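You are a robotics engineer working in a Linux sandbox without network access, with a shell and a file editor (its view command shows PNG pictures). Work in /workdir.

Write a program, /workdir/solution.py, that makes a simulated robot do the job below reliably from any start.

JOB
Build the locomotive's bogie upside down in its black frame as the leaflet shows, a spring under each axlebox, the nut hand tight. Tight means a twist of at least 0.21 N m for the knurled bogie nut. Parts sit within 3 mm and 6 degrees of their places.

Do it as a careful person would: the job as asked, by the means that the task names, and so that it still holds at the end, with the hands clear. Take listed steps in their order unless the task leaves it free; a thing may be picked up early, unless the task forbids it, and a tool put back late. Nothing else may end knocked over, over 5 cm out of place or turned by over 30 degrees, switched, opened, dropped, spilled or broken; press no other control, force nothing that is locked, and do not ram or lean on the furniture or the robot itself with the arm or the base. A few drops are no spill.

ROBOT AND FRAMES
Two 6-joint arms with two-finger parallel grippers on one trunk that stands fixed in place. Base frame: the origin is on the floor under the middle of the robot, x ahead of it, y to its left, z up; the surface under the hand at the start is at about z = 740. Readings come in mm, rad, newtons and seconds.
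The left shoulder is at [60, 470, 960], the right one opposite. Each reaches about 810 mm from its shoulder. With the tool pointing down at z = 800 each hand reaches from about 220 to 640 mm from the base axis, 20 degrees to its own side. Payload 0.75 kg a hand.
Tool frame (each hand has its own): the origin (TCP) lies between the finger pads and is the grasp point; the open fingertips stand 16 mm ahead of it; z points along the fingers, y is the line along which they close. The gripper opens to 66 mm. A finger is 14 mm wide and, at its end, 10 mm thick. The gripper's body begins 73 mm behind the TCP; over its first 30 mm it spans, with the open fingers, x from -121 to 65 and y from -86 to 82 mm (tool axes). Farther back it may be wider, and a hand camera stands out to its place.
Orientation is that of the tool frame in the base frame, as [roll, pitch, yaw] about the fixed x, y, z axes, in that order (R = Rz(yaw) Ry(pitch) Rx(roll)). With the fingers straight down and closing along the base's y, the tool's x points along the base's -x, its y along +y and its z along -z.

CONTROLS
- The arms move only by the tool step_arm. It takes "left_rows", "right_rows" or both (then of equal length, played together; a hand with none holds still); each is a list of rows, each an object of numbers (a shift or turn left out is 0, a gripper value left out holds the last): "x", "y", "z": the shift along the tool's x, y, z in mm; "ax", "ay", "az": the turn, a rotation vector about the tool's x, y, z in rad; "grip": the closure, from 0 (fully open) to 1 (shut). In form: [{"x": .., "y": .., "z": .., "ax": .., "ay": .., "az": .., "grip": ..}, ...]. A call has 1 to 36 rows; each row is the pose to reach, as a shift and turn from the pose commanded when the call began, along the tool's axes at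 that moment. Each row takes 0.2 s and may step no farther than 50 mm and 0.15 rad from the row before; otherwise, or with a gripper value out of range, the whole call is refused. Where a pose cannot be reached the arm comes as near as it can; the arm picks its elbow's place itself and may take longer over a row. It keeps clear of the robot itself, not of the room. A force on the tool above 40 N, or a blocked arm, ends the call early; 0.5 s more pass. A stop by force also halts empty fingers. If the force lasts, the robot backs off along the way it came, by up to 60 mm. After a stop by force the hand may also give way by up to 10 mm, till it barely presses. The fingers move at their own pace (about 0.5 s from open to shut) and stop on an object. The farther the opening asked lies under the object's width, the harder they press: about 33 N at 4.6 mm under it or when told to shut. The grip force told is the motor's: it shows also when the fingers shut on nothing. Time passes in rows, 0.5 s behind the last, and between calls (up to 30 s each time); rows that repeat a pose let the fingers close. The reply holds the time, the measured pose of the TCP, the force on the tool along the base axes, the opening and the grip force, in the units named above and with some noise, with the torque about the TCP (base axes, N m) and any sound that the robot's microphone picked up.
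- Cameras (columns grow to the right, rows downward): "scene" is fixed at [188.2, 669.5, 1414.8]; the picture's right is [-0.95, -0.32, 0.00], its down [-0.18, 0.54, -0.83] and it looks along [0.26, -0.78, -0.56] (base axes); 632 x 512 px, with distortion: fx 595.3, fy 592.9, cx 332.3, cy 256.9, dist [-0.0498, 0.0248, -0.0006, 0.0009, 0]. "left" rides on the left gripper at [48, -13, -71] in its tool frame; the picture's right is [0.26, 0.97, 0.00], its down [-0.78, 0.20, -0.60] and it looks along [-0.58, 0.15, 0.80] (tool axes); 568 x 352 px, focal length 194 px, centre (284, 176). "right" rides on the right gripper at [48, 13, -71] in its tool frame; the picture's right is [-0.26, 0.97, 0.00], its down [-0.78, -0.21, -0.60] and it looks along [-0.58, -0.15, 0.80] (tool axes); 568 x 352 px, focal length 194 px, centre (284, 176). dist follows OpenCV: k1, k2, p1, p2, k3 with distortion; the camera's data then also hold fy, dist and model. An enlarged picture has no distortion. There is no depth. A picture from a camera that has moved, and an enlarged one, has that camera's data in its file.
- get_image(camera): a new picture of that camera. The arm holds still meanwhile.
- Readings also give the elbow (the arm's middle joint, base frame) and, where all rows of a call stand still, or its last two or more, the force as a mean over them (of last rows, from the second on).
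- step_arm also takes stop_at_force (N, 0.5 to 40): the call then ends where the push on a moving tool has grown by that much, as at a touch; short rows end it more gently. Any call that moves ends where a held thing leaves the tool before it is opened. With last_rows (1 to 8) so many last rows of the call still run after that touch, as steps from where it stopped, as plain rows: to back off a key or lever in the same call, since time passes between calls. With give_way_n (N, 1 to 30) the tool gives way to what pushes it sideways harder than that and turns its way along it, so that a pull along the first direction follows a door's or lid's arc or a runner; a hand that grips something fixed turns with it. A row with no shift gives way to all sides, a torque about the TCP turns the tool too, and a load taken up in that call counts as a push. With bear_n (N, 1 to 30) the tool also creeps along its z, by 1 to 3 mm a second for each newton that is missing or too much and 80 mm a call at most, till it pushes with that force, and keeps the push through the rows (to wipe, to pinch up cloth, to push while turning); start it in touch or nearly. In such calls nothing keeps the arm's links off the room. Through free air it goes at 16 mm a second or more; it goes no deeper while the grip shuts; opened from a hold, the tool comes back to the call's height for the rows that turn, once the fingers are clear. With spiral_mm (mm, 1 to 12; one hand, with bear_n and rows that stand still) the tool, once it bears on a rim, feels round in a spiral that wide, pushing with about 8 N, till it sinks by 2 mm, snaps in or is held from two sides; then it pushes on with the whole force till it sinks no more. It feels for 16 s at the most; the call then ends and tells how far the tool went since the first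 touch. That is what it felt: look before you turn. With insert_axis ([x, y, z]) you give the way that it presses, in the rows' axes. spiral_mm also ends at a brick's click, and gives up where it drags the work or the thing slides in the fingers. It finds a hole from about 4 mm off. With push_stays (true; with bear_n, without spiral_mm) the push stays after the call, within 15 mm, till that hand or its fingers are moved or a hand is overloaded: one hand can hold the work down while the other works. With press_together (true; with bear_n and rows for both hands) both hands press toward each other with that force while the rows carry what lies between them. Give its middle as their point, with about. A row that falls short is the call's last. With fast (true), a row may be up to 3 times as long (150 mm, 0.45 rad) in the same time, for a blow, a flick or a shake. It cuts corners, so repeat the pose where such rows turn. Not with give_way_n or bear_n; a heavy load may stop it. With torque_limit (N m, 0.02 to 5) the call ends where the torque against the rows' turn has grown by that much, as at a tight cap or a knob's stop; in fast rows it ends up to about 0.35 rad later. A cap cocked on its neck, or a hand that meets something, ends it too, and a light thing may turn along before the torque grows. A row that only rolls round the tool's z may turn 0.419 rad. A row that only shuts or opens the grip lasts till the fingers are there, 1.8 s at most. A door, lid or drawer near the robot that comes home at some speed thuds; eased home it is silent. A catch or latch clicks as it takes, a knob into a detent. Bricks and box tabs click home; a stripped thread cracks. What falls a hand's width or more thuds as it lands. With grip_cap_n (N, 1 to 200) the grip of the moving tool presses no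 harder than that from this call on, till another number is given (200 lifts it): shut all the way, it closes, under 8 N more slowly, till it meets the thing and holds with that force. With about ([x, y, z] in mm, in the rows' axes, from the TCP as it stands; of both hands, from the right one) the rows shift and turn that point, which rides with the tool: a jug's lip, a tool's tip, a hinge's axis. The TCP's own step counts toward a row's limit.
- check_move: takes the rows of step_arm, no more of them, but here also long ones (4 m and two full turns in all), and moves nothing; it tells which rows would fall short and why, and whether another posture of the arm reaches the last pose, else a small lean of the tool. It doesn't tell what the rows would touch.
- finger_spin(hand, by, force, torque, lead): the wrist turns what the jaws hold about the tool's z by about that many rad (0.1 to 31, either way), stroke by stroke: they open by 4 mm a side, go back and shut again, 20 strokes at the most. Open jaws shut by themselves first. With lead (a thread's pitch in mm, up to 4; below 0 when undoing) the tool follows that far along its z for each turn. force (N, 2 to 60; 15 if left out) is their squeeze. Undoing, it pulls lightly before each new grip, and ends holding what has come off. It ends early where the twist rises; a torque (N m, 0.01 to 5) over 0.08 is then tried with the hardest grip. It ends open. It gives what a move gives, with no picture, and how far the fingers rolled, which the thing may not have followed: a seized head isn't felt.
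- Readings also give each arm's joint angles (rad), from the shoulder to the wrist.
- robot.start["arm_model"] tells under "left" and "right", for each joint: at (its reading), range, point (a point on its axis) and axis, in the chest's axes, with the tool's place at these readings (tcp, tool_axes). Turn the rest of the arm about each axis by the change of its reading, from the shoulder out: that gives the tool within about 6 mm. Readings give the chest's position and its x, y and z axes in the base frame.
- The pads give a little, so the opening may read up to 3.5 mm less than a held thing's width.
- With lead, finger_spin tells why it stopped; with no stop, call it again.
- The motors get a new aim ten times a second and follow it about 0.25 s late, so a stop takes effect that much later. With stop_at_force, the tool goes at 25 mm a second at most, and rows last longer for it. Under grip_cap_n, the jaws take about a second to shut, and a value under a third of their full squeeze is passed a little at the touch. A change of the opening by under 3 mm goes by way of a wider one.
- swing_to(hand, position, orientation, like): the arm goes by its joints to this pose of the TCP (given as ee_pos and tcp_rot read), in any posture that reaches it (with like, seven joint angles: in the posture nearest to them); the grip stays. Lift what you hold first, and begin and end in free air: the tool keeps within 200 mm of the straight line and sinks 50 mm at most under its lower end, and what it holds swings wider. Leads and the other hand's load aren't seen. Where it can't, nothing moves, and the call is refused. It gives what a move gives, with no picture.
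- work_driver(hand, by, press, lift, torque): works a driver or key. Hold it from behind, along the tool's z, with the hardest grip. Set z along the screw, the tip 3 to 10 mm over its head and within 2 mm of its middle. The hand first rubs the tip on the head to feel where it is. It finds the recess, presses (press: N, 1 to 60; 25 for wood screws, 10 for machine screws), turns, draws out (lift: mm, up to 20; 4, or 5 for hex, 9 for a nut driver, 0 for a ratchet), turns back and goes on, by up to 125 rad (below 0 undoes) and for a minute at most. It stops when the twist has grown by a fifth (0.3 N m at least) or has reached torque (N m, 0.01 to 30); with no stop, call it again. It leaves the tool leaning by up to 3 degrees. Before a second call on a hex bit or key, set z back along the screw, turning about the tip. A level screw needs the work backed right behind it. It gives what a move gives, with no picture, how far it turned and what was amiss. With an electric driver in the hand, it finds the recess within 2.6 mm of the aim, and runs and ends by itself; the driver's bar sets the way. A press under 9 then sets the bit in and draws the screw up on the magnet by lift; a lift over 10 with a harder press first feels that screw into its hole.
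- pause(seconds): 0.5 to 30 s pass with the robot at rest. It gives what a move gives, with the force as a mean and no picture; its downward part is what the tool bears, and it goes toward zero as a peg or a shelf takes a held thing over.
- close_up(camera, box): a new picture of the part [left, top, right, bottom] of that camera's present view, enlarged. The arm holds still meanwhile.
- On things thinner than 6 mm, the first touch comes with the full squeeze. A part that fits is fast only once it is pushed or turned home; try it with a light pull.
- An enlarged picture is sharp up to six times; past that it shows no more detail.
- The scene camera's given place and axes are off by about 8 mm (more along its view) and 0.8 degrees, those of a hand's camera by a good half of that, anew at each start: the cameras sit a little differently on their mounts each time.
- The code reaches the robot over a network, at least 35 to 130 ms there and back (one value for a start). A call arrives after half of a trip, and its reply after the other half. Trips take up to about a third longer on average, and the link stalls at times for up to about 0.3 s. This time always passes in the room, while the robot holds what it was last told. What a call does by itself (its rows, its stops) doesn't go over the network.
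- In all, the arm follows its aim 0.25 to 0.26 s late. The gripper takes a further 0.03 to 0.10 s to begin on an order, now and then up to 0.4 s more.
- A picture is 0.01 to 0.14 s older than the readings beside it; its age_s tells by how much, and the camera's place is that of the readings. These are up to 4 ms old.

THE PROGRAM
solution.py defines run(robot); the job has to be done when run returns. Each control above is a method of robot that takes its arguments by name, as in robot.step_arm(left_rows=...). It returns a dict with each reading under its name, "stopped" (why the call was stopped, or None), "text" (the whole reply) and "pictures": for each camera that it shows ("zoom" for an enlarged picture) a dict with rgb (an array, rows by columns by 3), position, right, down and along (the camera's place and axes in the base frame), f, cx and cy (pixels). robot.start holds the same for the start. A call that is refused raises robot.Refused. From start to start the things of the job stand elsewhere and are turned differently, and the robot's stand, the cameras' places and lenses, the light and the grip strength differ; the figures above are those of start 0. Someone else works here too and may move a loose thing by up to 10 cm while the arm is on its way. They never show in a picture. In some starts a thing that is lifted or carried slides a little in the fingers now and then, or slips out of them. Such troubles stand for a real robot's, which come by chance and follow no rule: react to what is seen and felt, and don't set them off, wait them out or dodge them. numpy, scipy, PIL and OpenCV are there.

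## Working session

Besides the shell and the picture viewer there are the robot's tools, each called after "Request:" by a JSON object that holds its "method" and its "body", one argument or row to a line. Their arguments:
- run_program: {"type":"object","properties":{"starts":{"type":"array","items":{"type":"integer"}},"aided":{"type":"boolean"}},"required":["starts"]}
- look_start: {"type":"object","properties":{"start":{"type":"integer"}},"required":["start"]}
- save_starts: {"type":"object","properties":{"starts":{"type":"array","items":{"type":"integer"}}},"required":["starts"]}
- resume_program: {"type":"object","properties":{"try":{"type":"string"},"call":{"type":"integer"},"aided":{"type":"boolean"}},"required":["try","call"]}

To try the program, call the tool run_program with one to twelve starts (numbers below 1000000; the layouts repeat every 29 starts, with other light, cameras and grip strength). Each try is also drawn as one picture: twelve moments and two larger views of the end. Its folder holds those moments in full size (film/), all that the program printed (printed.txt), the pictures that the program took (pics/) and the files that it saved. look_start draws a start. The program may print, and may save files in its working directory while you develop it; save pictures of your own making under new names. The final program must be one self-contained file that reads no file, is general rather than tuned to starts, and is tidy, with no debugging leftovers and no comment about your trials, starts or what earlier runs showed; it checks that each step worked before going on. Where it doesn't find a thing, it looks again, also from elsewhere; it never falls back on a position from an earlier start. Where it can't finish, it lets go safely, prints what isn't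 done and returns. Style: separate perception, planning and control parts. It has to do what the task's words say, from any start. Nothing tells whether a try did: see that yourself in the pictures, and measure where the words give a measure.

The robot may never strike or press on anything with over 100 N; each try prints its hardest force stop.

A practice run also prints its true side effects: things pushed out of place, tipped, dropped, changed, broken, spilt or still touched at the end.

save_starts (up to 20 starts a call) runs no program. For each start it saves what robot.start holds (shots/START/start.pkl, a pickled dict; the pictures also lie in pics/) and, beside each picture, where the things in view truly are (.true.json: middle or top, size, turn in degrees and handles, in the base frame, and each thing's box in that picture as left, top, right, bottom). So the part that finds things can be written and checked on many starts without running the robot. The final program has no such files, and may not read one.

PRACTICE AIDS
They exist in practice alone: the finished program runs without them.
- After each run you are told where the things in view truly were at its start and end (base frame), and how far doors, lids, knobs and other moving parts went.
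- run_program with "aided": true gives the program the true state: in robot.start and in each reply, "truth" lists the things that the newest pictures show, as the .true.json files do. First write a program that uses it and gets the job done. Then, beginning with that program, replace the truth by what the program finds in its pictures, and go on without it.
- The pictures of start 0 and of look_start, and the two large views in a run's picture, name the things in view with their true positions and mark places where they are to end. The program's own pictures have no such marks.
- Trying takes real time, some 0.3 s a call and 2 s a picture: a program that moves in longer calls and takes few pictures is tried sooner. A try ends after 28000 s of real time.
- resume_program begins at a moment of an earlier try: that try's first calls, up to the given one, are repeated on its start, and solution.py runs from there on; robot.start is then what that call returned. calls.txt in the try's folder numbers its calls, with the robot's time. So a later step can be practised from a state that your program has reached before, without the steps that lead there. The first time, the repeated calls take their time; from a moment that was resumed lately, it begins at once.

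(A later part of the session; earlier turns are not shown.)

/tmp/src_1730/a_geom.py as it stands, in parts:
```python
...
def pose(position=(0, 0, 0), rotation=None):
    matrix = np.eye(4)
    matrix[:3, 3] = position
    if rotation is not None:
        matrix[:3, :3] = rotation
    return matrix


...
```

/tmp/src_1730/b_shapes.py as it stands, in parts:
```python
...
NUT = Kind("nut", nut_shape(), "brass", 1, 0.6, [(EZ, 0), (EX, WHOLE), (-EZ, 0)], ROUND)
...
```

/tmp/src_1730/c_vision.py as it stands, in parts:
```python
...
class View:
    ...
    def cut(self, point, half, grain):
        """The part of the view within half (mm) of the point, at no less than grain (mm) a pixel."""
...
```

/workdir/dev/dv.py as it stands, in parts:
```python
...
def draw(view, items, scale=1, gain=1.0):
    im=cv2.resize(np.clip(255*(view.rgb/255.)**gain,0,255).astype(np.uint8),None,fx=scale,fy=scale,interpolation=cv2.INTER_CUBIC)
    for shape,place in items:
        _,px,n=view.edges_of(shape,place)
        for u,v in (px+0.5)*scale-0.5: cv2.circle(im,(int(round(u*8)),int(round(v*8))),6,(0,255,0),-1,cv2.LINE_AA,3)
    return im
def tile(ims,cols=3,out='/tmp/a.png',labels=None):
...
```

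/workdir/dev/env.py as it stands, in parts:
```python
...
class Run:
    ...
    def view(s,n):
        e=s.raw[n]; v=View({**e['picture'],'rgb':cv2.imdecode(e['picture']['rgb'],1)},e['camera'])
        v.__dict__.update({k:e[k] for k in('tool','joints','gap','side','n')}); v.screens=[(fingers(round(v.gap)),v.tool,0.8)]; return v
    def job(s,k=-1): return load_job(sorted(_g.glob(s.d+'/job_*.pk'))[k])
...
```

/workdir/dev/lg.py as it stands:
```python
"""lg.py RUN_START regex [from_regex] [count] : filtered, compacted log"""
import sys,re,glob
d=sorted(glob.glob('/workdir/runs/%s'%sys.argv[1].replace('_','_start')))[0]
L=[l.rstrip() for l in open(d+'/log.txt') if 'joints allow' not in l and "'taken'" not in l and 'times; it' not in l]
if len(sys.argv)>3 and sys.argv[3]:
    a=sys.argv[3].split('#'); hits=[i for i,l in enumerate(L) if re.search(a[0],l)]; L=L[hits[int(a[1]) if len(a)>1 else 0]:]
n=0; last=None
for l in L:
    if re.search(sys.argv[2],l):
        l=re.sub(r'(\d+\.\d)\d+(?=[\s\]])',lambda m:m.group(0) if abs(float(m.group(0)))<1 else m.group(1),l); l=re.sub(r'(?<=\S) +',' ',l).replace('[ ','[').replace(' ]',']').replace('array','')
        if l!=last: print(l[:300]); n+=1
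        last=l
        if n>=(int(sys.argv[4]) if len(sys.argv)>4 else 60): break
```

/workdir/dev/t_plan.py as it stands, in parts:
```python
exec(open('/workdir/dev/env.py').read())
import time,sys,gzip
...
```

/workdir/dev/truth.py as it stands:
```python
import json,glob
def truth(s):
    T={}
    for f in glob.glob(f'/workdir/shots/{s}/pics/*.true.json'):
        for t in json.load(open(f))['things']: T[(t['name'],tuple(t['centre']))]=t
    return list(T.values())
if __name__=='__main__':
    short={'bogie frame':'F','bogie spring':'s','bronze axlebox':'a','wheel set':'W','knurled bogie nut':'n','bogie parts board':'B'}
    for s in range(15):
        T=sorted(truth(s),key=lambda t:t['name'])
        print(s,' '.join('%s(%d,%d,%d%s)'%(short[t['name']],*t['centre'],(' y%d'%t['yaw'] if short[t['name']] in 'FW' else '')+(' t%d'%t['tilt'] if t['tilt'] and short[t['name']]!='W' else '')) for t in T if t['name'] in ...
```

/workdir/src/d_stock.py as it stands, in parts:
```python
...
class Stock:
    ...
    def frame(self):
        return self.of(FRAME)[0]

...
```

Request:
{"method": "run_program", "body": {
  "starts": [0,2,5,9],
  "aided": true
}}

```text
start 0: the program ran to its end; ended at 1481 s after 978 calls; force stops 0; side effects: none; picture: runs/048_start0/film.png
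truly, at the start (base frame, mm): bogie frame middle [499.0, -334.0, 779.0], turned -14.0 degrees; bogie spring middle [357.0, 21.0, 757.0], turned 173.0 degrees; bronze axlebox middle [377.0, 73.0, 761.0], turned -30.0 degrees; bogie spring middle [283.0, 34.0, 746.0], turned -90.0 degrees; bronze axlebox middle [509.0, -159.0, 751.0], turned 3.0 degrees; bogie spring middle [385.0, 112.0, 757.0], turned -91.0 degrees; bronze axlebox middle [587.0, 23.0, 751.0], turned -115.0 degrees; bogie spring middle [283.0, 67.0, 746.0], turned -90.0 degrees; bronze axlebox middle [413.0, 204.0, 761.0], turned 25.0 degrees; wheel set middle [515.0, 220.0, 783.0], turned 138.0 degrees; wheel set middle [495.0, 64.0, 791.0], turned -90.0 degrees; keep plate middle [475.0, -50.0, 764.0], turned 0.0 degrees; thick washer middle [337.0, -45.0, 760.0], turned -90.0 degrees; knurled bogie nut middle [322.0, -259.0, 749.0], turned 37.0 degrees; bogie parts board middle [437.0, 44.0, 766.0], turned -90.0 degrees; whistle disc middle [459.0, 343.0, 758.0], turned -90.0 degrees
truly, at the end (base frame, mm): bogie frame middle [498.0, -335.0, 779.0], turned -14.0 degrees; bogie spring middle [432.0, -349.0, 761.0], turned 128.0 degrees; bronze axlebox middle [447.0, -291.0, 779.0], turned 166.0 degrees; bogie spring middle [447.0, -291.0, 761.0], turned -147.0 degrees; bronze axlebox middle [433.0, -349.0, 779.0], turned -14.0 degrees; bogie spring middle [563.0, -320.0, 761.0], turned -37.0 degrees; bogie spring middle [549.0, -378.0, 761.0], turned 150.0 degrees; bronze axlebox middle [549.0, -378.0, 779.0], turned 166.0 degrees; wheel set middle [555.0, -350.0, 784.0], turned -14.0 degrees; wheel set middle [439.0, -321.0, 784.0], turned -14.0 degrees; keep plate middle [498.0, -334.0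, 796.0], turned -14.0 degrees; thick washer middle [498.0, -335.0, 802.0], turned -119.0 degrees; knurled bogie nut middle [498.0, -335.0, 813.0], turned -4.0 degrees; green t-shirt middle [457.0, -609.0, 773.0]; whistle parts board middle [499.0, 515.0, 753.0], turned -90.0 degrees; whistle bowl middle [527.0, 345.0, 799.0], turned -90.0 degrees
Not done: the nut could not be fitted. Still to be fitted: nut

start 2: the program ran to its end; ended at 603 s after 367 calls; force stops 0; side effects: none; picture: runs/048_start2/film.png
truly, at the start (base frame, mm): bogie frame middle [512.0, -227.0, 779.0], turned 10.0 degrees; bogie spring middle [343.0, -9.0, 747.0], turned -158.0 degrees; bronze axlebox middle [400.0, 175.0, 761.0], turned 74.0 degrees; bogie spring middle [341.0, 114.0, 747.0], turned 149.0 degrees; bronze axlebox middle [642.0, 153.0, 751.0], turned 94.0 degrees; bogie spring middle [345.0, 199.0, 746.0], turned 90.0 degrees; bronze axlebox middle [427.0, 104.0, 761.0], turned -15.0 degrees; bogie spring middle [323.0, -105.0, 747.0], turned 114.0 degrees; bronze axlebox middle [317.0, 238.0, 751.0], turned -118.0 degrees; wheel set middle [545.0, 169.0, 791.0], turned -90.0 degrees; wheel set middle [545.0, 64.0, 791.0], turned -90.0 degrees; keep plate middle [525.0, -50.0, 764.0], turned 0.0 degrees; thick washer middle [387.0, -45.0, 760.0], turned -90.0 degrees; knurled bogie nut middle [479.0, -128.0, 759.0], turned 7.0 degrees; bogie parts board middle [487.0, 45.0, 766.0], turned -90.0 degrees; whistle disc middle [509.0, 343.0, 758.0], turned -90.0 degrees
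truly, at the end (base frame, mm): bogie frame middle [512.0, -227.0, 779.0], turned 10.0 degrees; bogie spring middle [576.0, -246.0, 761.0], turned -149.0 degrees; bronze axlebox middle [400.0, 175.0, 761.0], turned 75.0 degrees; bogie spring middle [449.0, -207.0, 761.0], turned 68.0 degrees; bronze axlebox middle [642.0, 153.0, 751.0], turned 94.0 degrees; bogie spring middle [345.0, 199.0, 746.0], turned 90.0 degrees; bronze axlebox middle [427.0, 104.0, 761.0], turned -15.0 degrees; bogie spring middle [567.0, -187.0, 761.0], turned 80.0 degrees; bronze axlebox middle [317.0, 238.0, 751.0], turned -118.0 degrees; wheel set middle [545.0, 169.0, 791.0], turned -90.0 degrees; wheel set middle [545.0, 64.0, 791.0], turned -90.0 degrees; keep plate middle [525.0, -50.0, 764.0], turned 0.0 degrees; thick washer middle [387.0, -45.0, 760.0], turned -90.0 degrees; knurled bogie nut middle [479.0, -128.0, 759.0], turned 7.0 degrees; valve bonnet middle [513.0, 465.0, 768.0], turned -90.0 degrees; copper washer middle [513.0, 400.0, 759.0], turned -90.0 degrees
Not done: the spring could not be fitted. Still to be fitted: spring, axlebox, axlebox, axlebox, axlebox, wheel set, wheel set, keep plate, washer, nut

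start 5: the program ran to its end; ended at 1342 s after 877 calls; force stops 0; side effects: none; picture: runs/048_start5/film.png
truly, at the start (base frame, mm): bogie frame middle [458.0, -433.0, 779.0], turned 80.0 degrees; bogie spring middle [376.0, 39.0, 757.0], turned 127.0 degrees; bronze axlebox middle [321.0, 106.0, 761.0], turned -166.0 degrees; bogie spring middle [278.0, -268.0, 747.0], turned 121.0 degrees; bronze axlebox middle [315.0, 45.0, 761.0], turned 21.0 degrees; bogie spring middle [368.0, 105.0, 757.0], turned 139.0 degrees; bronze axlebox middle [519.0, -252.0, 751.0], turned 8.0 degrees; bogie spring middle [394.0, -209.0, 757.0], turned -110.0 degrees; bronze axlebox middle [399.0, -12.0, 761.0], turned 27.0 degrees; wheel set middle [547.0, 140.0, 779.0], turned 73.0 degrees; wheel set middle [495.0, -36.0, 791.0], turned -90.0 degrees; keep plate middle [475.0, -150.0, 764.0], turned 0.0 degrees; thick washer middle [337.0, -145.0, 760.0], turned -90.0 degrees; knurled bogie nut middle [312.0, -334.0, 749.0], turned -101.0 degrees; bogie parts board middle [437.0, -55.0, 766.0], turned -90.0 degrees; whistle disc middle [459.0, 243.0, 758.0], turned -90.0 degrees
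truly, at the end (base frame, mm): bogie frame middle [457.0, -433.0, 779.0], turned 81.0 degrees; bronze axlebox middle [477.0, -498.0, 779.0], turned 81.0 degrees; bronze axlebox middle [418.0, -488.0, 779.0], turned 81.0 degrees; bogie spring middle [477.0, -497.0, 761.0], turned -141.0 degrees; bronze axlebox middle [437.0, -369.0, 779.0], turned 80.0 degrees; bronze axlebox middle [496.0, -379.0, 779.0], turned 81.0 degrees; wheel set middle [447.0, -492.0, 784.0], turned -99.0 degrees; wheel set middle [466.0, -374.0, 784.0], turned -99.0 degrees; keep plate middle [490.0, -458.0, 814.0], turned 140.0 degrees; thick washer middle [337.0, -138.0, 760.0], turned -90.0 degrees; knurled bogie nut middle [312.0, -334.0, 749.0], turned -101.0 degrees; pivot pin middle [460.0, 430.0, 761.0], turned -90.0 degrees; valve bonnet middle [463.0, 365.0, 768.0], turned -90.0 degrees; whistle parts board middle [499.0, 415.0, 753.0], turned -90.0 degrees; spacer sleeve middle [533.0, 380.0, 771.0], turned -90.0 degrees; acorn nut middle [539.0, 437.0, 763.0], turned -90.0 degrees
Not done: the keep plate could not be fitted. Still to be fitted: keep plate, washer, nut

start 9: the program ran to its end; ended at 834 s after 524 calls; force stops 0; side effects: none; picture: runs/048_start9/film.png
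truly, at the start (base frame, mm): bogie frame middle [573.0, -409.0, 779.0], turned -179.0 degrees; bogie spring middle [504.0, 120.0, 757.0], turned -46.0 degrees; bronze axlebox middle [375.0, 82.0, 749.0], turned 57.0 degrees; bogie spring middle [391.0, -97.0, 747.0], turned 127.0 degrees; bronze axlebox middle [555.0, 81.0, 761.0], turned 28.0 degrees; bogie spring middle [378.0, -197.0, 747.0], turned 166.0 degrees; bronze axlebox middle [475.0, -284.0, 751.0], turned -67.0 degrees; bogie spring middle [493.0, -229.0, 747.0], turned 95.0 degrees; bronze axlebox middle [381.0, -155.0, 751.0], turned 109.0 degrees; wheel set middle [631.0, 209.0, 779.0], turned -100.0 degrees; wheel set middle [595.0, 15.0, 791.0], turned -90.0 degrees; keep plate middle [575.0, -100.0, 764.0], turned 0.0 degrees; thick washer middle [437.0, -95.0, 760.0], turned -90.0 degrees; knurled bogie nut middle [476.0, 28.0, 759.0], turned 52.0 degrees; bogie parts board middle [537.0, -5.0, 766.0], turned -90.0 degrees; whistle disc middle [559.0, 293.0, 758.0], turned -90.0 degrees
truly, at the end (base frame, mm): bogie frame middle [573.0, -409.0, 779.0], turned -179.0 degrees; bronze axlebox middle [512.0, -380.0, 779.0], turned 1.0 degrees; bogie spring middle [512.0, -380.0, 761.0], turned 128.0 degrees; bronze axlebox middle [513.0, -439.0, 779.0], turned 1.0 degrees; bronze axlebox middle [633.0, -438.0, 779.0], turned -179.0 degrees; bronze axlebox middle [632.0, -378.0, 779.0], turned -179.0 degrees; wheel set middle [631.0, 209.0, 779.0], turned -100.0 degrees; wheel set middle [633.0, -409.0, 784.0], turned 1.0 degrees; keep plate middle [575.0, -100.0, 764.0], turned 0.0 degrees; thick washer middle [437.0, -95.0, 760.0], turned -90.0 degrees; knurled bogie nut middle [476.0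, 28.0, 759.0], turned 52.0 degrees; pivot pin middle [560.0, 480.0, 761.0], turned -90.0 degrees; valve bonnet middle [563.0, 415.0, 768.0], turned -90.0 degrees; copper washer middle [563.0, 350.0, 759.0], turned -90.0 degrees; green t-shirt middle [557.0, -659.0, 773.0]; whistle parts board middle [599.0, 465.0, 753.0], turned -90.0 degrees
Not done: the wheel set could not be fitted. Still to be fitted: wheel set, keep plate, washer, nut
```

```bash
cd /workdir; python3 dev/lg.py 048_0 'PLAN|TROUBLE|SEATED|BARRED|LOST|DEAD|FINISH|!!' '' 90 | cut -c1-190
```

```text
PLAN spring left table [282.0 35.9 745.8] [384. 16. 758.4] cost 4.4 lean [30. 40.] 11.7 25.7 20.7 [-0. 0. 14.] t 171.1 cpu 44.5
PLAN spring right seat [356.0 23.1 757.] [432.5 -348.6 760.6] cost 1.0 lean [0.02 0.35] 11.7 25.7 20.7 [0. 0. 13.] t 161.8 cpu 45.8
  SEATED spring 0.65 125 [-0.33 0.33 -0.74 0.04 -0.43 0.] true [431.6 -345.9 761.] tilt 0 in frame [-60.4 -30.5 21.]
PLAN spring right seat [384.0 15.6 757.] [447.2 -287.4 762.6] cost 1.3 lean [0. 0.24] 11.7 25.7 20.7 [0. 0. 13.] t 265.9 cpu 48.2
  BARRED 5.93
  SEATED spring 0.66 125 [-0.24 -0.21 0.43 0.43 -0.15 0.] true [445.6 -287.9 761.] tilt 180 in frame [-60.8 29.1 21.]
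PLAN spring left table [283.4 68.7 745.8] [368. 16. 758.4] cost 4.1 lean [30. 40.] 11.7 25.7 20.7 [-0. 0. 14.] t 222.5 cpu 51.3
PLAN spring right seat [367.9 14.7 757.] [549.0 -374.4 763.1] cost 1.0 lean [0. 0.32] 11.7 25.7 20.7 [0. 0. 13.] t 329.4 cpu 52.7
  SEATED spring 0.6 125 [0.25 -0.11 -3.1 0.43 -0.16 0.] true [548.6 -374.8 761.] tilt 180 in frame [60.1 -30.3 21.]
PLAN spring left table [384.2 113.7 757.] [368. 16. 757.] cost 0.51 lean [0.04 0.] 11.7 25.7 20.7 [0. 0. 13.] t 366.7 cpu 56.5
PLAN spring right seat [367.9 15.0 757.] [564.3 -315.4 763.5] cost 1.0 lean [0. 0.39] 11.7 25.7 20.7 [0. 0. 13.] t 414.2 cpu 57.7
LOST spring [367.9 15.0 757.]
PLAN spring right table [447.8 8.3 757.] [416. -192. 747.] cost 0.80 lean [14.9 15.] 11.7 25.7 20.7 [-0. 0. 14.] t 465.0 cpu 62.0
PLAN spring right seat [416.1 -192.3 747.] [564.3 -315.4 763.5] cost 1.0 lean [0. 0.39] 11.7 25.7 20.7 [0. 0. 13.] t 498.6 cpu 63.1
  SEATED spring 0.55 125 [-0.25 0.05 -1.0 -0.31 0.07 0.] true [562.6 -316.8 763.] tilt 1 in frame [59.6 29.3 23.]
PLAN axlebox right seat [508.2 -156.0 751.0] [434.0 -345.7 781.1] cost 1.3 lean [0.12 0.2] 18.6 32.6 27.6 [0. 0. 17.] t 532.8 cpu 65.1
  SEATED axlebox 0.59 388 [0.08 -0.37 -1.0 -0.08 1.2 0.44] true [431.6 -346.9 779.] tilt 0 in frame [-60.1 -31.4 39.]
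PLAN axlebox left table [376.5 75.1 761.0] [368. 32. 761.] cost 0.48 lean [0.14 0.] 18.6 32.6 27.6 [0. 0. 8.] t 448.7 cpu 70.8
PLAN axlebox right seat [367.5 32.9 761.] [447.0 -287.3 780.7] cost 0.84 lean [7.5 7.5] 18.6 32.6 27.6 [0. 0. 11.] t 588.7 cpu 72.6
  SEATED axlebox 0.61 362 [-0.35 -0.21 -0.64 -0.08 -0.43 0.19] true [446.6 -287.9 779.] tilt 0 in frame [-59.8 29.3 39.]
PLAN axlebox left table [411.1 207.7 761.0] [368. 32. 761.] cost 0.55 lean [0.15 0.] 18.6 32.6 27.6 [0. 0. 8.] t 622.7 cpu 77.5
PLAN axlebox right seat [367.5 33.5 761.] [548.9 -374.4 781.0] cost 0.84 lean [7.5 7.5] 18.6 32.6 27.6 [0. 0. 11.] t 673.4 cpu 79.4
  SEATED axlebox 0.57 372 [-0.43 0.48 -1.4 -0.37 0.04 -0.52] true [548.6 -374.8 779.] tilt 0 in frame [60.1 -30.3 39.]
PLAN axlebox right table askew [586.4 27.1 751.] [400. -192. 753.6] cost 8.5 lean [44.9 35.] 22.2 30.2 31.2 [4.5 -0. 20.] t 753.1 cpu 83.5
PLAN axlebox right seat [399.3 -192.3 751.] [564.6 -315.3 781.2] cost 0.43 lean [0. 0.08] 18.6 32.6 27.6 [0. 0. 8.] t 794.8 cpu 85.8
  SEATED axlebox 0.64 359 [0.14 -0.3 -1.5 0.37 0.79 -0.36] true [562.6 -316.8 779.] tilt 0 in frame [59.6 29.3 39.]
PLAN wheel set right seat [494.4 66.5 790.9] [441.2 -315.9 791.4] cost 3.3 lean [46.9 14.7] 13.0 27.0 22.0 [0. 0. 6.] t 840.2 cpu 90.3
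TROUBLE the wheel set could not be lined up
PLAN wheel set right seat [334.6 -192.6 779.] [440.3 -316.4 791.5] cost 0.22 lean [0. 0.42] 13.0 27.0 22.0 [0. 0. 6.] t 914.6 cpu 98.7
  SEATED wheel set 0.68 569 [-0.47 -0.78 -0.34 -0.36 0.09 0.08] true [438.6 -317.9 784.] tilt 11 in frame [-60.6 -0.69 44.]
PLAN wheel set left table [512.8 223.1 779.1] [400. 64. 789.] cost 1.0 lean [7.1 7.5] 13.0 27.0 22.0 [-0. 0. 6.] t 705.2 cpu 101.9
PLAN wheel set right seat [400.7 64.7 789.] [556.9 -346.5 791.4] cost 2.3 lean [30.8 7.9] 13.0 27.0 22.0 [0. -0. 6.] t 966.4 cpu 105.0
  SEATED wheel set 0.75 493 [-0.8 -0.98 -0.76 -0.36 0.09 -0.28] true [554.6 -346.8 784.] tilt 35 in frame [58.9 -0.76 44.]
PLAN keep plate right seat [473.8 -46.7 764.0] [498.9 -331.1 797.9] cost 0.43 lean [7.5 8.0] 44.0 58.0 53.0 [-0. -0. 8.] t 1060.3 cpu 108.2
  SEATED keep plate 0.89 630 [0.34 0.16 -0.21 0.49 0.06 -0.12] true [497.6 -331.9 796.] tilt 0 in frame [0. 0. 56.]
PLAN washer right seat [336.0 -43.1 759.9] [498.6 -331.1 808.3] cost 0.83 lean [0.04 0.07] 22.6 36.6 31.6 [0. 0. 13.6] t 1103.1 cpu 111.4
  SEATED washer 0.81 188 [-0.66 -0.19 1.2 -0.4 -0.78 0.] true [498.6 -330.9 802.] tilt 0 in frame [0. 0. 62.]
PLAN nut right seat [321.7 -256.7 748.9] [498.0 -330.1 821.3] cost 0.21 lean [0.04 0.36] 27.8 41.8 36.8 [0. 0. 11.] t 1148.8 cpu 115.0
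  BARRED 12.6
  !! 800 step_arm stopped in row 18 (right hand): the torque grew by the amount asked; the co {}
  !! 810 step_arm stopped in row 3 (right hand): the torque grew by the amount asked; the com {}
  !! 822 step_arm stopped in row 3 (right hand): the torque grew by the amount asked; the com {}
  !! 827 step_arm stopped in row 2 (right hand): the torque grew by the amount asked; the com {}
  !! 837 step_arm stopped in row 2 (right hand): the torque grew by the amount asked; the com {}
  !! 843 step_arm stopped in row 3 (right hand): the torque grew by the amount asked; the com {}
  !! 848 step_arm stopped in row 7 (right hand): the torque grew by the amount asked; the com {}
  !! 857 step_arm stopped in row 3 (right hand): the torque grew by the amount asked; the com {}
  !! 862 step_arm stopped in row 6 (right hand): the torque grew by the amount asked; the com {}
  !! 871 step_arm stopped in row 3 (right hand): the torque grew by the amount asked; the com {}
  !! 876 step_arm stopped in row 6 (right hand): the torque grew by the amount asked; the com {}
  !! 887 step_arm stopped in row 3 (right hand): the torque grew by the amount asked; the com {}
  !! 892 step_arm stopped in row 7 (right hand): the torque grew by the amount asked; the com {}
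  !! 903 step_arm stopped in row 3 (right hand): the torque grew by the amount asked; the com {}
  !! 913 step_arm stopped in row 9 (right hand): the torque grew by the amount asked; the com {}
  !! 922 step_arm stopped in row 3 (right hand): the torque grew by the amount asked; the com {}
  !! 927 step_arm stopped in row 10 (right hand): the torque grew by the amount asked; the co {}
  !! 941 step_arm stopped in row 3 (right hand): the torque grew by the amount asked; the com {}
  !! 946 step_arm stopped in row 10 (right hand): the torque grew by the amount asked; the co {}
  !! 955 step_arm stopped in row 3 (right hand): the torque grew by the amount asked; the com {}
  !! 960 step_arm stopped in row 27 (right hand): the torque grew by the amount asked; the co {}
TROUBLE the nut does not get tight
FINISHED t 1479.3 cpu 121.4
```

```bash
cd /workdir; python3 dev/lg.py 048_0 'TROUBLE|stroke|nut |LOST|DEAD|FINISH|!!' 'stroke' 50 | cut -c1-200
```

```text
  stroke 0.18 2.5 [0.08, 0.11, 0.06] 26.5 32.9
  nut 0.45 [0.39 0. -0.6] [-0.59 -0.19 80.1] true [498.6 -330.9 820.] tilt 0 in frame [0. 0. 80.]
  stroke 0.18 2.5 [0.21, -0.21, 0.07] 26.9 33.1
  nut 0.27 [0.61 -0.19 0.73] [-0.86 -0.06 81.5] true [498.6 -330.9 819.] tilt 0 in frame [0. 0. 79.]
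  stroke 0.18 2.5 [0.0, 0.35, 0.01] 26.5 33.0
  nut 0.26 [0.16 0.3 0.38] [-0.31 -0.42 81.1] true [498.6 -330.9 818.] tilt 0 in frame [0. 0. 78.]
  stroke 0.18 2.5 [0.2, -0.15, 0.07] 27.2 33.1
  nut 0.27 [-0.09 -0.09 0.73] [-0.16 0.01 81.5] true [498.6 -330.9 817.] tilt 0 in frame [0. 0. 77.]
  stroke 0.18 2.5 [0.25, -0.22, 0.07] 27.0 33.3
  nut 0.28 [-0.04 0.18 0.39] [-0.14 -0.26 81.1] true [497.6 -330.9 816.] tilt 0 in frame [0. 0. 76.]
  stroke 0.18 2.5 [0.17, 0.01, 0.0] 26.9 33.0
  nut 0.31 [-1.1 0.53 -1.4] [1.0 -0.33 79.3] true [497.6 -330.9 815.] tilt 0 in frame [0. 0. 75.]
  stroke 0.18 2.5 [0.02, 0.17, 0.06] 26.4 33.0
  nut 0.36 [-0.22 -0.34 1.3] [-0.1 0.29 82.1] true [497.6 -330.9 814.] tilt 0 in frame [0. 0. 74.]
  !! 800 step_arm stopped in row 18 (right hand): the torque grew by the amount asked; the co {}
  stroke STOP True 0.18 1.5 [-0.12, 0.12, -0.27] 26.3
  nut 0.35 [-0.59 -0.02 0.34] [0.34 0.07 81.1] true [497.6 -330.9 813.] tilt 0 in frame [0. 0. 73.]
  !! 810 step_arm stopped in row 3 (right hand): the torque grew by the amount asked; the com {}
  stroke STOP True 0.18 -2.5 [-0.07, 0.04, -0.08] 26.6
  nut 0.35 [-0.63 0.19 -0.96] [0.45 -0.12 79.8] true [497.6 -330.9 813.] tilt 0 in frame [0. 0. 73.]
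  !! 822 step_arm stopped in row 3 (right hand): the torque grew by the amount asked; the com {}
  stroke STOP True 0.18 -2.5 [0.06, -0.08, -0.03] 26.4
  nut 0.33 [-0.74 0.37 -0.97] [0.59 -0.27 79.8] true [497.6 -330.9 813.] tilt 0 in frame [0. 0. 73.]
  !! 827 step_arm stopped in row 2 (right hand): the torque grew by the amount asked; the com {}
  stroke STOP True 0.18 -2.5 [-0.02, -0.01, -0.02] 26.8
  nut 0.35 [-0.48 0.14 -0.59] [0.28 -0.11 80.2] true [497.6 -330.9 813.] tilt 0 in frame [0. 0. 73.]
  !! 837 step_arm stopped in row 2 (right hand): the torque grew by the amount asked; the com {}
  stroke STOP True 0.18 -2.5 [0.01, -0.22, -0.07] 26.6
  nut 0.34 [-0.37 0.29 -0.45] [0.22 -0.29 80.3] true [497.6 -330.9 813.] tilt 0 in frame [0. 0. 73.]
  !! 843 step_arm stopped in row 3 (right hand): the torque grew by the amount asked; the com {}
  stroke STOP True 0.18 -2.5 [0.08, -0.12, -0.06] 26.3
  nut 0.35 [-0.66 0.34 -0.95] [0.51 -0.26 79.8] true [497.6 -330.9 813.] tilt 0 in frame [0. 0. 73.]
  !! 848 step_arm stopped in row 7 (right hand): the torque grew by the amount asked; the com {}
  stroke STOP True 0.38 -2.5 [0.2, -0.37, 0.03] 26.6
  nut 0.33 [-0.29 0.14 0.13] [0.1 -0.16 80.9] true [497.6 -330.9 813.] tilt 0 in frame [0. 0. 73.]
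  nut 0.35 [-0.55 0.53 -0.96] [0.45 -0.47 79.8] true [497.6 -330.9 813.] tilt 0 in frame [0. 0. 73.]
  !! 857 step_arm stopped in row 3 (right hand): the torque grew by the amount asked; the com {}
  stroke STOP True 0.18 -2.5 [-0.03, 0.17, -0.09] 26.5
  nut 0.35 [0.4 0.15 0.63] [-0.57 -0.33 81.4] true [497.6 -330.9 813.] tilt 0 in frame [0. 0. 73.]
  !! 862 step_arm stopped in row 6 (right hand): the torque grew by the amount asked; the com {}
  stroke STOP True 0.38 -2.5 [0.18, -0.28, 0.0] 26.3
  nut 0.34 [-0.84 0.81 -1.0] [0.8 -0.67 79.7] true [497.6 -330.9 813.] tilt 0 in frame [0. 0. 73.]
  nut 0.33 [0.11 0.18 0.58] [-0.29 -0.29 81.3] true [497.6 -330.9 813.] tilt 0 in frame [0. 0. 73.]
  !! 871 step_arm stopped in row 3 (right hand): the torque grew by the amount asked; the com {}
  stroke STOP True 0.18 -2.5 [0.05, -0.16, -0.08] 26.3
  nut 0.35 [0.01 0.09 0.41] [-0.22 -0.18 81.1] true [497.6 -330.9 813.] tilt 0 in frame [0. 0. 73.]
  !! 876 step_arm stopped in row 6 (right hand): the torque grew by the amount asked; the com {}
  stroke STOP True 0.38 -2.5 [0.23, -0.3, 0.0] 26.5
  nut 0.35 [-0.03 0.36 0.26] [-0.11 -0.44 81.0] true [497.6 -330.9 813.] tilt 0 in frame [0. 0. 73.]
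  nut 0.35 [-0.52 -0.01 -0.25] [0.29 0.04 80.5] true [497.6 -330.9 813.] tilt 0 in frame [0. 0. 73.]
```

```bash
cd /workdir; sed -n '/^class Run/,/^def [a-z]/p' dev/dv.py dev/env.py dev/plot.py dev/truth.py | head -50; grep -n "def nut_shape" -A16 src/b_shapes.py; grep -B3 "  nut " runs/048_start0/log.txt | grep view | head -12 | tr '\n' ' '
```

```text
class Run:
    def __init__(s,run):
        s.d=rundir(run); s.raw={e['n']:e for f in _g.glob(s.d+'/views*.pks') for e in stream(f)}
        s.fits=stream(s.d+'/fits.pks') if os.path.exists(s.d+'/fits.pks') else []
    def view(s,n):
        e=s.raw[n]; v=View({**e['picture'],'rgb':cv2.imdecode(e['picture']['rgb'],1)},e['camera'])
        v.__dict__.update({k:e[k] for k in('tool','joints','gap','side','n')}); v.screens=[(fingers(round(v.gap)),v.tool,0.8)]; return v
    def job(s,k=-1): return load_job(sorted(_g.glob(s.d+'/job_*.pk'))[k])
    def show(s,ns,cols=4,size=300,half=None,overlay=True):
        ims=[];lab=[]
        for n in ns:
            v=s.view(n); F=[f for f in s.fits if f[0]==n]
            if half and F: v=v.cut(F[0][2][:3,3],half,0.01)
            k=size/v.size[0]
            ims.append(draw(v,[(BYNAME[f[1]].shape,f[2]) for f in F] if overlay else [],k,0.7)); lab.append('%d %s'%(n,' '.join('%.2f'%f[3] for f in F)))
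        tile(ims,cols,labels=lab)
import numpy as np, cv2
def plot(series,w=560,h=300,title='',lines=True):
124:def nut_shape():
125-    shape = Shape(0.8)
126-    shape.lathe([(13.5, -3), (13.9, -2.5), (13.9, 8.5), (13.5, 9)], rings=[0, 3])
127-    shape.lathe([(8.7, -9), (8.7, -3)], rings=[0])
128-    for z in (-9, 9):
129-        shape.ring(4.9, pose(z * EZ))
130-    return shape.finish()
131-
132-
133-@functools.lru_cache(maxsize=None)
134-def fingers(gap):
135-    """Both fingers in the tool's axes; the edges are those that stand out against the ground."""
136-    shape = Shape(0.5)
137-    blade = ([(x, y, TIP) for x in (-1.18, 8.83) for y in (0, 1.8)]
138-             + [(x, y, -40) for x in (-21.33, 19.8) for y in (5.67, 27.1)])
139-    root = [(x, y, z) for y in (6.5, 32) for x, z in
140-            ((-21.3, -40), (19, -38), (27, -47), (28.5, -54), (22, -62), (20, -86), (-27, -86), (-27, -56))]
    view 166 f 575     view 167 f 562     view 168 f 578     view 169 f 570     view 170 f 567     view 171 f 596     view 172 f 576     view 173 f 581     view 174 f 600     view 175 f 588     view 176 f 589     view 177 f 591 
```

```bash
cd /workdir; cat > /tmp/t.py <<'EOF'
exec(open('/workdir/dev/env.py').read())
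R=Run('048_0'); j=R.job(-1); F=j.stock.frame.pose
ims=[]
for n,z in ((166,80),(169,77),(173,73)):
    v=R.view(n); P=F@pose((0,0,z)); c=v.cut(P[:3,3],34,0.01); k=420/c.size[0]
    ims+= [draw(c,[],k,0.7),draw(c,[(NUT.shape,P)],k,0.7)]
tile(ims[::2]+ims[1::2],3)
EOF
python3 /tmp/t.py
```

```text
(no output)
```

View /tmp/a.png

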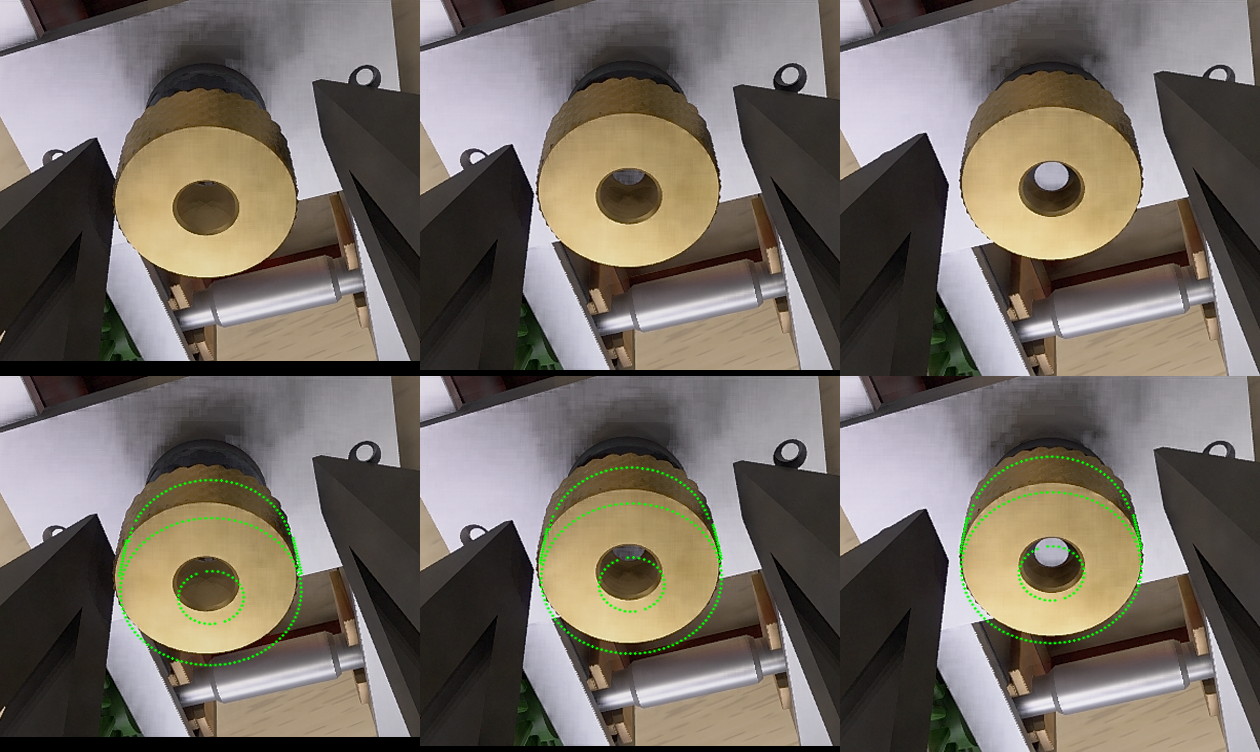

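```bash
cd /workdir; sed -n '/^class Fit/,$p' src/c_vision.py
```

```text
class Fit:
    """A fitted pose, the share of the shape's edges that the pictures bear out, and their number."""

    def __init__(self, place, score, count, information=None):
        self.pose, self.score, self.count, self.information = place, score, count, information
        self.flat = False


def fit_edges(shape, place, views, prior, reaches=(8, 5, 3, 3, 2), expected=None):
    """Move the shape till its edges lie on those of the views; prior ties it to the expected pose."""
    expected = place if expected is None else expected
    score, count, information = 0.0, 0, np.zeros((6, 6))
    for reach in reaches:
        rates, offsets, weights = [np.zeros((0, 6))], [np.zeros(0)], [np.zeros(0)]
        for view in views:
            points, pixels, normals = view.edges_of(shape, place)
            if len(points):
                offset, weight = view.nearest_edges(pixels, normals, reach)
                rate = view.pixel_rates(points, normals)
                rates.append(np.c_[rate, np.cross(points - place[:3, 3], rate)])
                offsets.append(offset)
                weights.append(weight)
        rates, offsets, weights = np.vstack(rates), np.concatenate(offsets), np.concatenate(weights)
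        if len(offsets) < 8:
            return Fit(place, 0.0, 0, information)
        pull, step = prior @ difference(expected, place), np.zeros(6)
        for width in (0.6 * reach, 0.45 * reach, 0.35 * reach):
            robust = weights / (1 + ((offsets - rates @ step) / width) ** 2) ** 2
            weighted = rates * (robust / (1.5 * max(width, 1.0)) ** 2)[:, None]
            information = weighted.T @ rates
            step = np.linalg.solve(information + prior, weighted.T @ offsets + pull)
        place = nudged(place, step)
        score = float(np.mean(weights * np.exp(-0.5 * ((offsets - rates @ step) / 1.2) ** 2)))
        count = len(offsets)
    return Fit(place, score, count, information)


def slide_search(shape, place, view, reach, most=300):
    """The shape slid across the view, by up to reach pixels, to where most edges bear it out."""
    points, pixels, normals = view.edges_of(shape, place)
    if len(points) < 8:
        return Fit(place, 0.0, 0)
    pick = np.linspace(0, len(points) - 1, min(most, len(points))).astype(int)
    maps = edge_maps(view)
    bins = np.round(np.arctan2(normals[pick, 1], normals[pick, 0]) / math.pi * len(maps)).astype(int) % len(maps)
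    reach = min(int(reach), EDGE_MAP_RIM)
    total = np.zeros((2 * reach + 1, 2 * reach + 1), np.float32)
    for (u, v), index in zip(np.round(pixels[pick]).astype(int) + EDGE_MAP_RIM, bins):
        total += maps[index][v - reach:v + reach + 1, u - reach:u + reach + 1]
    v, u = np.unravel_index(total.argmax(), total.shape)
    middle = points.mean(0)
    ray = view.rays(view.project(middle) + vec(u - reach, v - reach))
    shift = view.eye + ray * norm(middle - view.eye) - middle
    return Fit(shifted(place, shift), float(total[v, u]) / len(pick), len(points))


EDGE_MAP_RIM = 160


def edge_maps(view, count=12):
    """For each edge direction, how near each pixel is to a clear edge of that direction."""
    if view.maps is None:
        gx, gy = cv2.Sobel(view.tone, -1, 1, 0) / 8, cv2.Sobel(view.tone, -1, 0, 1) / 8
        xx, xy, yy = (cv2.GaussianBlur((a * b).sum(2), (0, 0), 0.8) for a, b in ((gx, gx), (gx, gy), (gy, gy)))
        power = np.sqrt((xx - yy) ** 2 + 4 * xy ** 2)
        weight = power / (power + (1.5 * EDGE_CONTRAST) ** 2)
        direction = 0.5 * np.arctan2(2 * xy, xx - yy)
        view.maps = []
        for index in range(count):
            agree = weight * np.exp(-(np.sin(direction - index * math.pi / count) / 0.3) ** 2)
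            agree = cv2.GaussianBlur(cv2.dilate(agree.astype(np.float32), np.ones((3, 3))), (0, 0), 1.0)
            view.maps.append(np.pad(agree, EDGE_MAP_RIM))
    return view.maps
```

```bash
cd /workdir; python3 dev/lg.py 048_2 'PLAN|TROUBLE|SEATED|BARRED|LOST|DEAD|FINISH|!!|stock|doubt' '' 50 | cut -c1-260; echo; python3 dev/lg.py 048_5 'PLAN|TROUBLE|SEATED|BARRED|LOST|DEAD|FINISH|!!|held|grip|sight' 'PLAN keep' 50 | cut -c1-220;  echo; python3 dev/lg.py 048_9 'PLAN|TROUBLE|SEATED|BARRED|LOST|DEAD|FINISH|!!|stock|large' 'PLAN wheel' 50 | cut -c1-260
```

```text
  doubt washer [705.7 431.6 742.] 0.46 0.39
stock [('wheel set', ([548.02, 171.72, 791.3]), 0.68), ('wheel set', ([549.39, 66.63, 791.3]), 0.64), ('keep plate', ([529.85, -46.82, 764.0]), 0.85), ('axlebox', ([430.43, 105.56, 761.]), 0.64), ('spring', ([346.87, -8.79, 747.]), 0.67), ('spring', ([343.96, 
PLAN spring right seat [327.7 -104.9 747.] [572.5 -186.1 760.7] cost 1.4 lean [0.04 0.12] 11.7 25.7 20.7 [0. 0. 13.] t 149.3 cpu 37.2
  SEATED spring 0.58 153 [-0.32 0.03 0.52 0.71 1.9 -0.01] true [573.2 -184.4 761.] tilt 0 in frame [61.1 29.8 21.]
PLAN spring right seat [346.8 -8.7 747.] [581.7 -243.3 761.2] cost 1.8 lean [0.05 0.49] 11.7 25.7 20.7 [-2.5 0. 13.] t 239.1 cpu 39.5
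  SEATED spring 0.61 125 [-0.21 0.04 -0.46 -0.06 -0.3 0.] true [582.8 -243.3 761.] tilt 0 in frame [59.7 -29.8 21.]
PLAN spring left table [343.9 114.2 747.] [416. -16. 757.] cost 1.0 lean [7.5 7.5] 11.7 25.7 20.7 [-2.5 0. 13.] t 195.3 cpu 43.5
PLAN spring right seat [415.8 -15.4 757.] [453.5 -204.9 760.5] cost 1.0 lean [0. 0.38] 11.7 25.7 20.7 [0. 0. 13.] t 288.5 cpu 45.2
LOST spring [415.8 -15.4 757.]
stock [('wheel set', ([548.02, 171.72, 791.3]), 0.68), ('wheel set', ([549.39, 66.63, 791.3]), 0.64), ('keep plate', ([529.85, -46.82, 764.0]), 0.85), ('axlebox', ([430.43, 105.56, 761.]), 0.64), ('nut', ([484.19, -126.54, 759.]), 0.89), ('axlebox', ([645.03, 
PLAN spring left table [413.0 60.3 757.] [416. -16. 757.] cost 0.83 lean [7.5 7.5] 11.7 25.7 20.7 [0. 0. 13.] t 321.2 cpu 49.1
PLAN spring right seat [416.4 -15.1 757.] [453.5 -204.9 760.5] cost 1.0 lean [0. 0.38] 11.7 25.7 20.7 [0. 0. 13.] t 345.1 cpu 50.4
  SEATED spring 0.61 135 [0.11 -0.01 -0.44 0.91 0.35 -0.] true [455.4 -205.6 761.] tilt 0 in frame [-58.5 30.6 21.]
PLAN spring left table [349.2 199.2 745.8] [416. -16. 758.4] cost 6.2 lean [22.5 47.5] 11.7 25.7 20.7 [4.5 0. 15.] t 376.6 cpu 53.0
  !! 244 step_arm None {'left hand out of reach, approached as far as the arm can': "row 3 (row 3: the arm would meet the robot's body; short by 10.0 mm and 0.0 rad)"}
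TROUBLE left hand out of reach, approached as far as the arm can
PLAN spring left table [349.0 201.2 745.8] [416. -16. 758.4] cost 6.1 lean [22.5 47.5] 11.7 25.7 20.7 [4.5 0. 15.] t 436.4 cpu 54.9
  !! 251 step_arm None {'left hand out of reach, approached as far as the arm can': "row 3 (row 3: the arm would meet the robot's body; short by 11.0 mm and 0.017 rad)"}
TROUBLE left hand out of reach, approached as far as the arm can
PLAN spring left table [348.7 201.3 745.8] [416. -16. 758.4] cost 6.0 lean [22.5 47.5] 11.7 25.7 20.7 [4.5 0. 15.] t 445.8 cpu 56.7
  !! 258 step_arm None {'left hand out of reach, approached as far as the arm can': "row 3 (row 3: the arm would meet the robot's body; short by 7.0 mm and 0.0 rad)"}
TROUBLE left hand out of reach, approached as far as the arm can
PLAN spring left table [348.7 200.4 745.8] [416. -16. 758.4] cost 5.9 lean [22.5 47.5] 11.7 25.7 20.7 [4.5 0. 15.] t 455.5 cpu 58.6
  !! 265 step_arm None {'left hand out of reach, approached as far as the arm can': "row 3 (row 3: the arm would meet the robot's body; short by 10.0 mm and 0.017 rad)"}
TROUBLE left hand out of reach, approached as far as the arm can
PLAN spring left table [348.5 200.6 745.8] [416. -16. 758.4] cost 6.0 lean [22.5 47.5] 11.7 25.7 20.7 [4.5 0. 15.] t 464.7 cpu 60.3
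  !! 272 step_arm None {'left hand out of reach, approached as far as the arm can': "row 2 (row 2: the arm would meet the robot's body; short by 4.0 mm and 0.0 rad)"}
TROUBLE left hand out of reach, approached as far as the arm can
PLAN spring left table [348.9 201.3 745.8] [416. -16. 758.4] cost 6.1 lean [22.5 47.5] 11.7 25.7 20.7 [4.5 0. 15.] t 473.9 cpu 62.2
  !! 279 step_arm None {'left hand out of reach, approached as far as the arm can': "row 3 (row 3: the arm would meet the robot's body; short by 10.0 mm and 0.0 rad)"}
TROUBLE left hand out of reach, approached as far as the arm can
PLAN spring left table [348.6 200.4 745.8] [416. -16. 758.4] cost 5.9 lean [22.5 47.5] 11.7 25.7 20.7 [4.5 0. 15.] t 483.2 cpu 63.9
  !! 286 step_arm None {'left hand out of reach, approached as far as the arm can': "row 3 (row 3: the arm would meet the robot's body; short by 10.0 mm and 0.017 rad)"}
TROUBLE left hand out of reach, approached as far as the arm can
PLAN spring left table [348.7 200.6 745.8] [416. -16. 758.4] cost 6.0 lean [22.5 47.5] 11.7 25.7 20.7 [4.5 0. 15.] t 492.4 cpu 65.5
  !! 293 step_arm None {'left hand out of reach, approached as far as the arm can': "row 3 (row 3: the arm would meet the robot's body; short by 12.0 mm and 0.017 rad)"}
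TROUBLE left hand out of reach, approached as far as the arm can
PLAN spring left table [348.7 200.6 745.8] [416. -16. 758.4] cost 6.1 lean [22.5 47.5] 11.7 25.7 20.7 [4.5 0. 15.] t 501.5 cpu 67.2
  !! 300 step_arm None {'left hand out of reach, approached as far as the arm can': "row 3 (row 3: the arm would meet the robot's body; short by 10.0 mm and 0.0 rad)"}
TROUBLE left hand out of reach, approached as far as the arm can
PLAN spring left table [348.8 201.6 745.8] [416. -16. 758.4] cost 6.2 lean [22.5 47.5] 11.7 25.7 20.7 [4.5 0. 15.] t 510.8 cpu 68.8
  !! 307 step_arm None {'left hand out of reach, approached as far as the arm can': "row 2 (row 2: the arm would meet the robot's body; short by 3.0 mm and 0.0 rad)"}
TROUBLE left hand out of reach, approached as far as the arm can
PLAN spring left table [348.8 201.1 745.8] [416. -16. 758.4] cost 6.1 lean [22.5 47.5] 11.7 25.7 20.7 [4.5 0. 15.] t 519.8 cpu 70.2
  !! 314 step_arm None {'left hand out of reach, approached as far as the arm can': "row 3 (row 3: the arm would meet the robot's body; short by 12.0 mm and 0.017 rad)"}
TROUBLE left hand out of reach, approached as far as the arm can
PLAN spring left table [349.0 200.9 745.8] [416. -16. 758.4] cost 6.1 lean [22.5 47.5] 11.7 25.7 20.7 [4.5 0. 15.] t 529.0 cpu 71.6
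  !! 321 step_arm None {'left hand out of reach, approached as far as the arm can': "row 2 (row 2: the arm would meet the robot's body; short by 5.0 mm and 0.0 rad)"}
TROUBLE left hand out of reach, approached as far as the arm can
PLAN spring left table [348.9 200.5 745.8] [416. -16. 758.4] cost 6.0 lean [22.5 47.5] 11.7 25.7 20.7 [4.5 0. 15.] t 537.8 cpu 73.4

PLAN keep plate right seat [473.2 -156.3 764.0] [449.2 -440.0 795.4] cost 0.23 lean [0.12 0.19] 44.0 58.0 53.0 [0. 0. 8.] t 774.9 cpu 90.6
  sight 0.82 True [473.2 -156.5 764.1] [-0.03 -0.19 0.06] true [474. -155.4 764.] tilt 0
  grip -1.5 43.6 44.0 [0.45 0.38 -1.6 0.24 0.08 0.24]
  held 0.76 478 [0.27 0.04 -0.01 0.36 0.07 0.28] true-fit [-3.4 2.8 -0.21] tilt 1/1
  held 0.73 477 [0.05 0.03 0. -0.07 -0.14 -0.07] true-fit [-3.2 2.8 -0.11] tilt 1/2
  held 0.71 476 [0.03 0.01 0.01 -0.08 0.12 -0.04] true-fit [-3.7 3.0 -0.41] tilt 1/1
  held 0.72 477 [0. 0.01 -0.04 0.04 -0.02 -0.01] true-fit [-3.5 3.0 -0.38] tilt 1/1
  held 0.73 477 [-0.03 -0.05 0.04 0.02 -0.07 0.03] true-fit [-3.8 3.5 -0.32] tilt 0/0
TROUBLE the keep plate could not be lined up
  held 0.76 479 [-0.19 -0.02 0.09 0.12 -0.37 0.13] true-fit [-0.37 1.2 0.77] tilt 1/2
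PLAN keep plate right seat [399.8 -127.6 754.] [486.9 -448.8 793.2] cost 0.95 lean [0. 0.78] 44.0 58.0 53.0 [0. -0. 13.] t 826.6 cpu 96.5
  sight 0.84 True [400.4 -125.0 754.1] [0.58 2.6 0.13] true [400.1 -130.9 754.] tilt 0
  grip -0.87 43.5 44.0 [0.4 0.84 -0.76 -0.1 0.12 -0.1]
  held 0.76 471 [0.26 0.02 5.7 0.44 -0.3 -0.02] true-fit [-3.6 -3.0 -0.62] tilt 2/3
  held 0.74 474 [-0.08 -0.02 0.42 0.28 -0.37 0.04] true-fit [-3.0 -3.6 -0.69] tilt 0/1
  !! 549 step_arm stopped in row 8 (right hand): the held thing left the tool; the commanded {'heard': 'thud'}
TROUBLE the keep plate has left the fingers
LOST keep plate [474.8 -491.8 967.8]
DEAD END keep plate
FINISHED t 1340.3 cpu 146.5

PLAN wheel set right seat [596.8 19.7 790.6] [637.0 -403.5 791.1] cost 8.3 lean [52.5 22.5] 11.0 25.0 20.0 [4.0 47.5 32.7] t 701.4 cpu 73.4
  SEATED wheel set 0.65 522 [0.51 -0.87 -0.57 -0.13 -0. 0.08] true [634.2 -404.2 784.] tilt 57 in frame [-59.9 1.0 44.]
DEAD END wheel set
stock [('keep plate', ([577.49, -95.96, 764.0]), 0.79), ('washer', ([438.47, -91.03, 760.]), 0.88), ('nut', ([477.85, 32.43, 759.0]), 0.88), ('wheel set', ([632.8 , 214.3 , 778.5]), 0.63)] []
DEAD END wheel set
stock [('keep plate', ([577.49, -95.96, 764.0]), 0.79), ('washer', ([438.47, -91.03, 760.]), 0.88), ('nut', ([477.85, 32.43, 759.0]), 0.88), ('wheel set', ([633.06, 216.86, 778.5]), 0.6)] []
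DEAD END wheel set
FINISHED t 832.2 cpu 83.5
```

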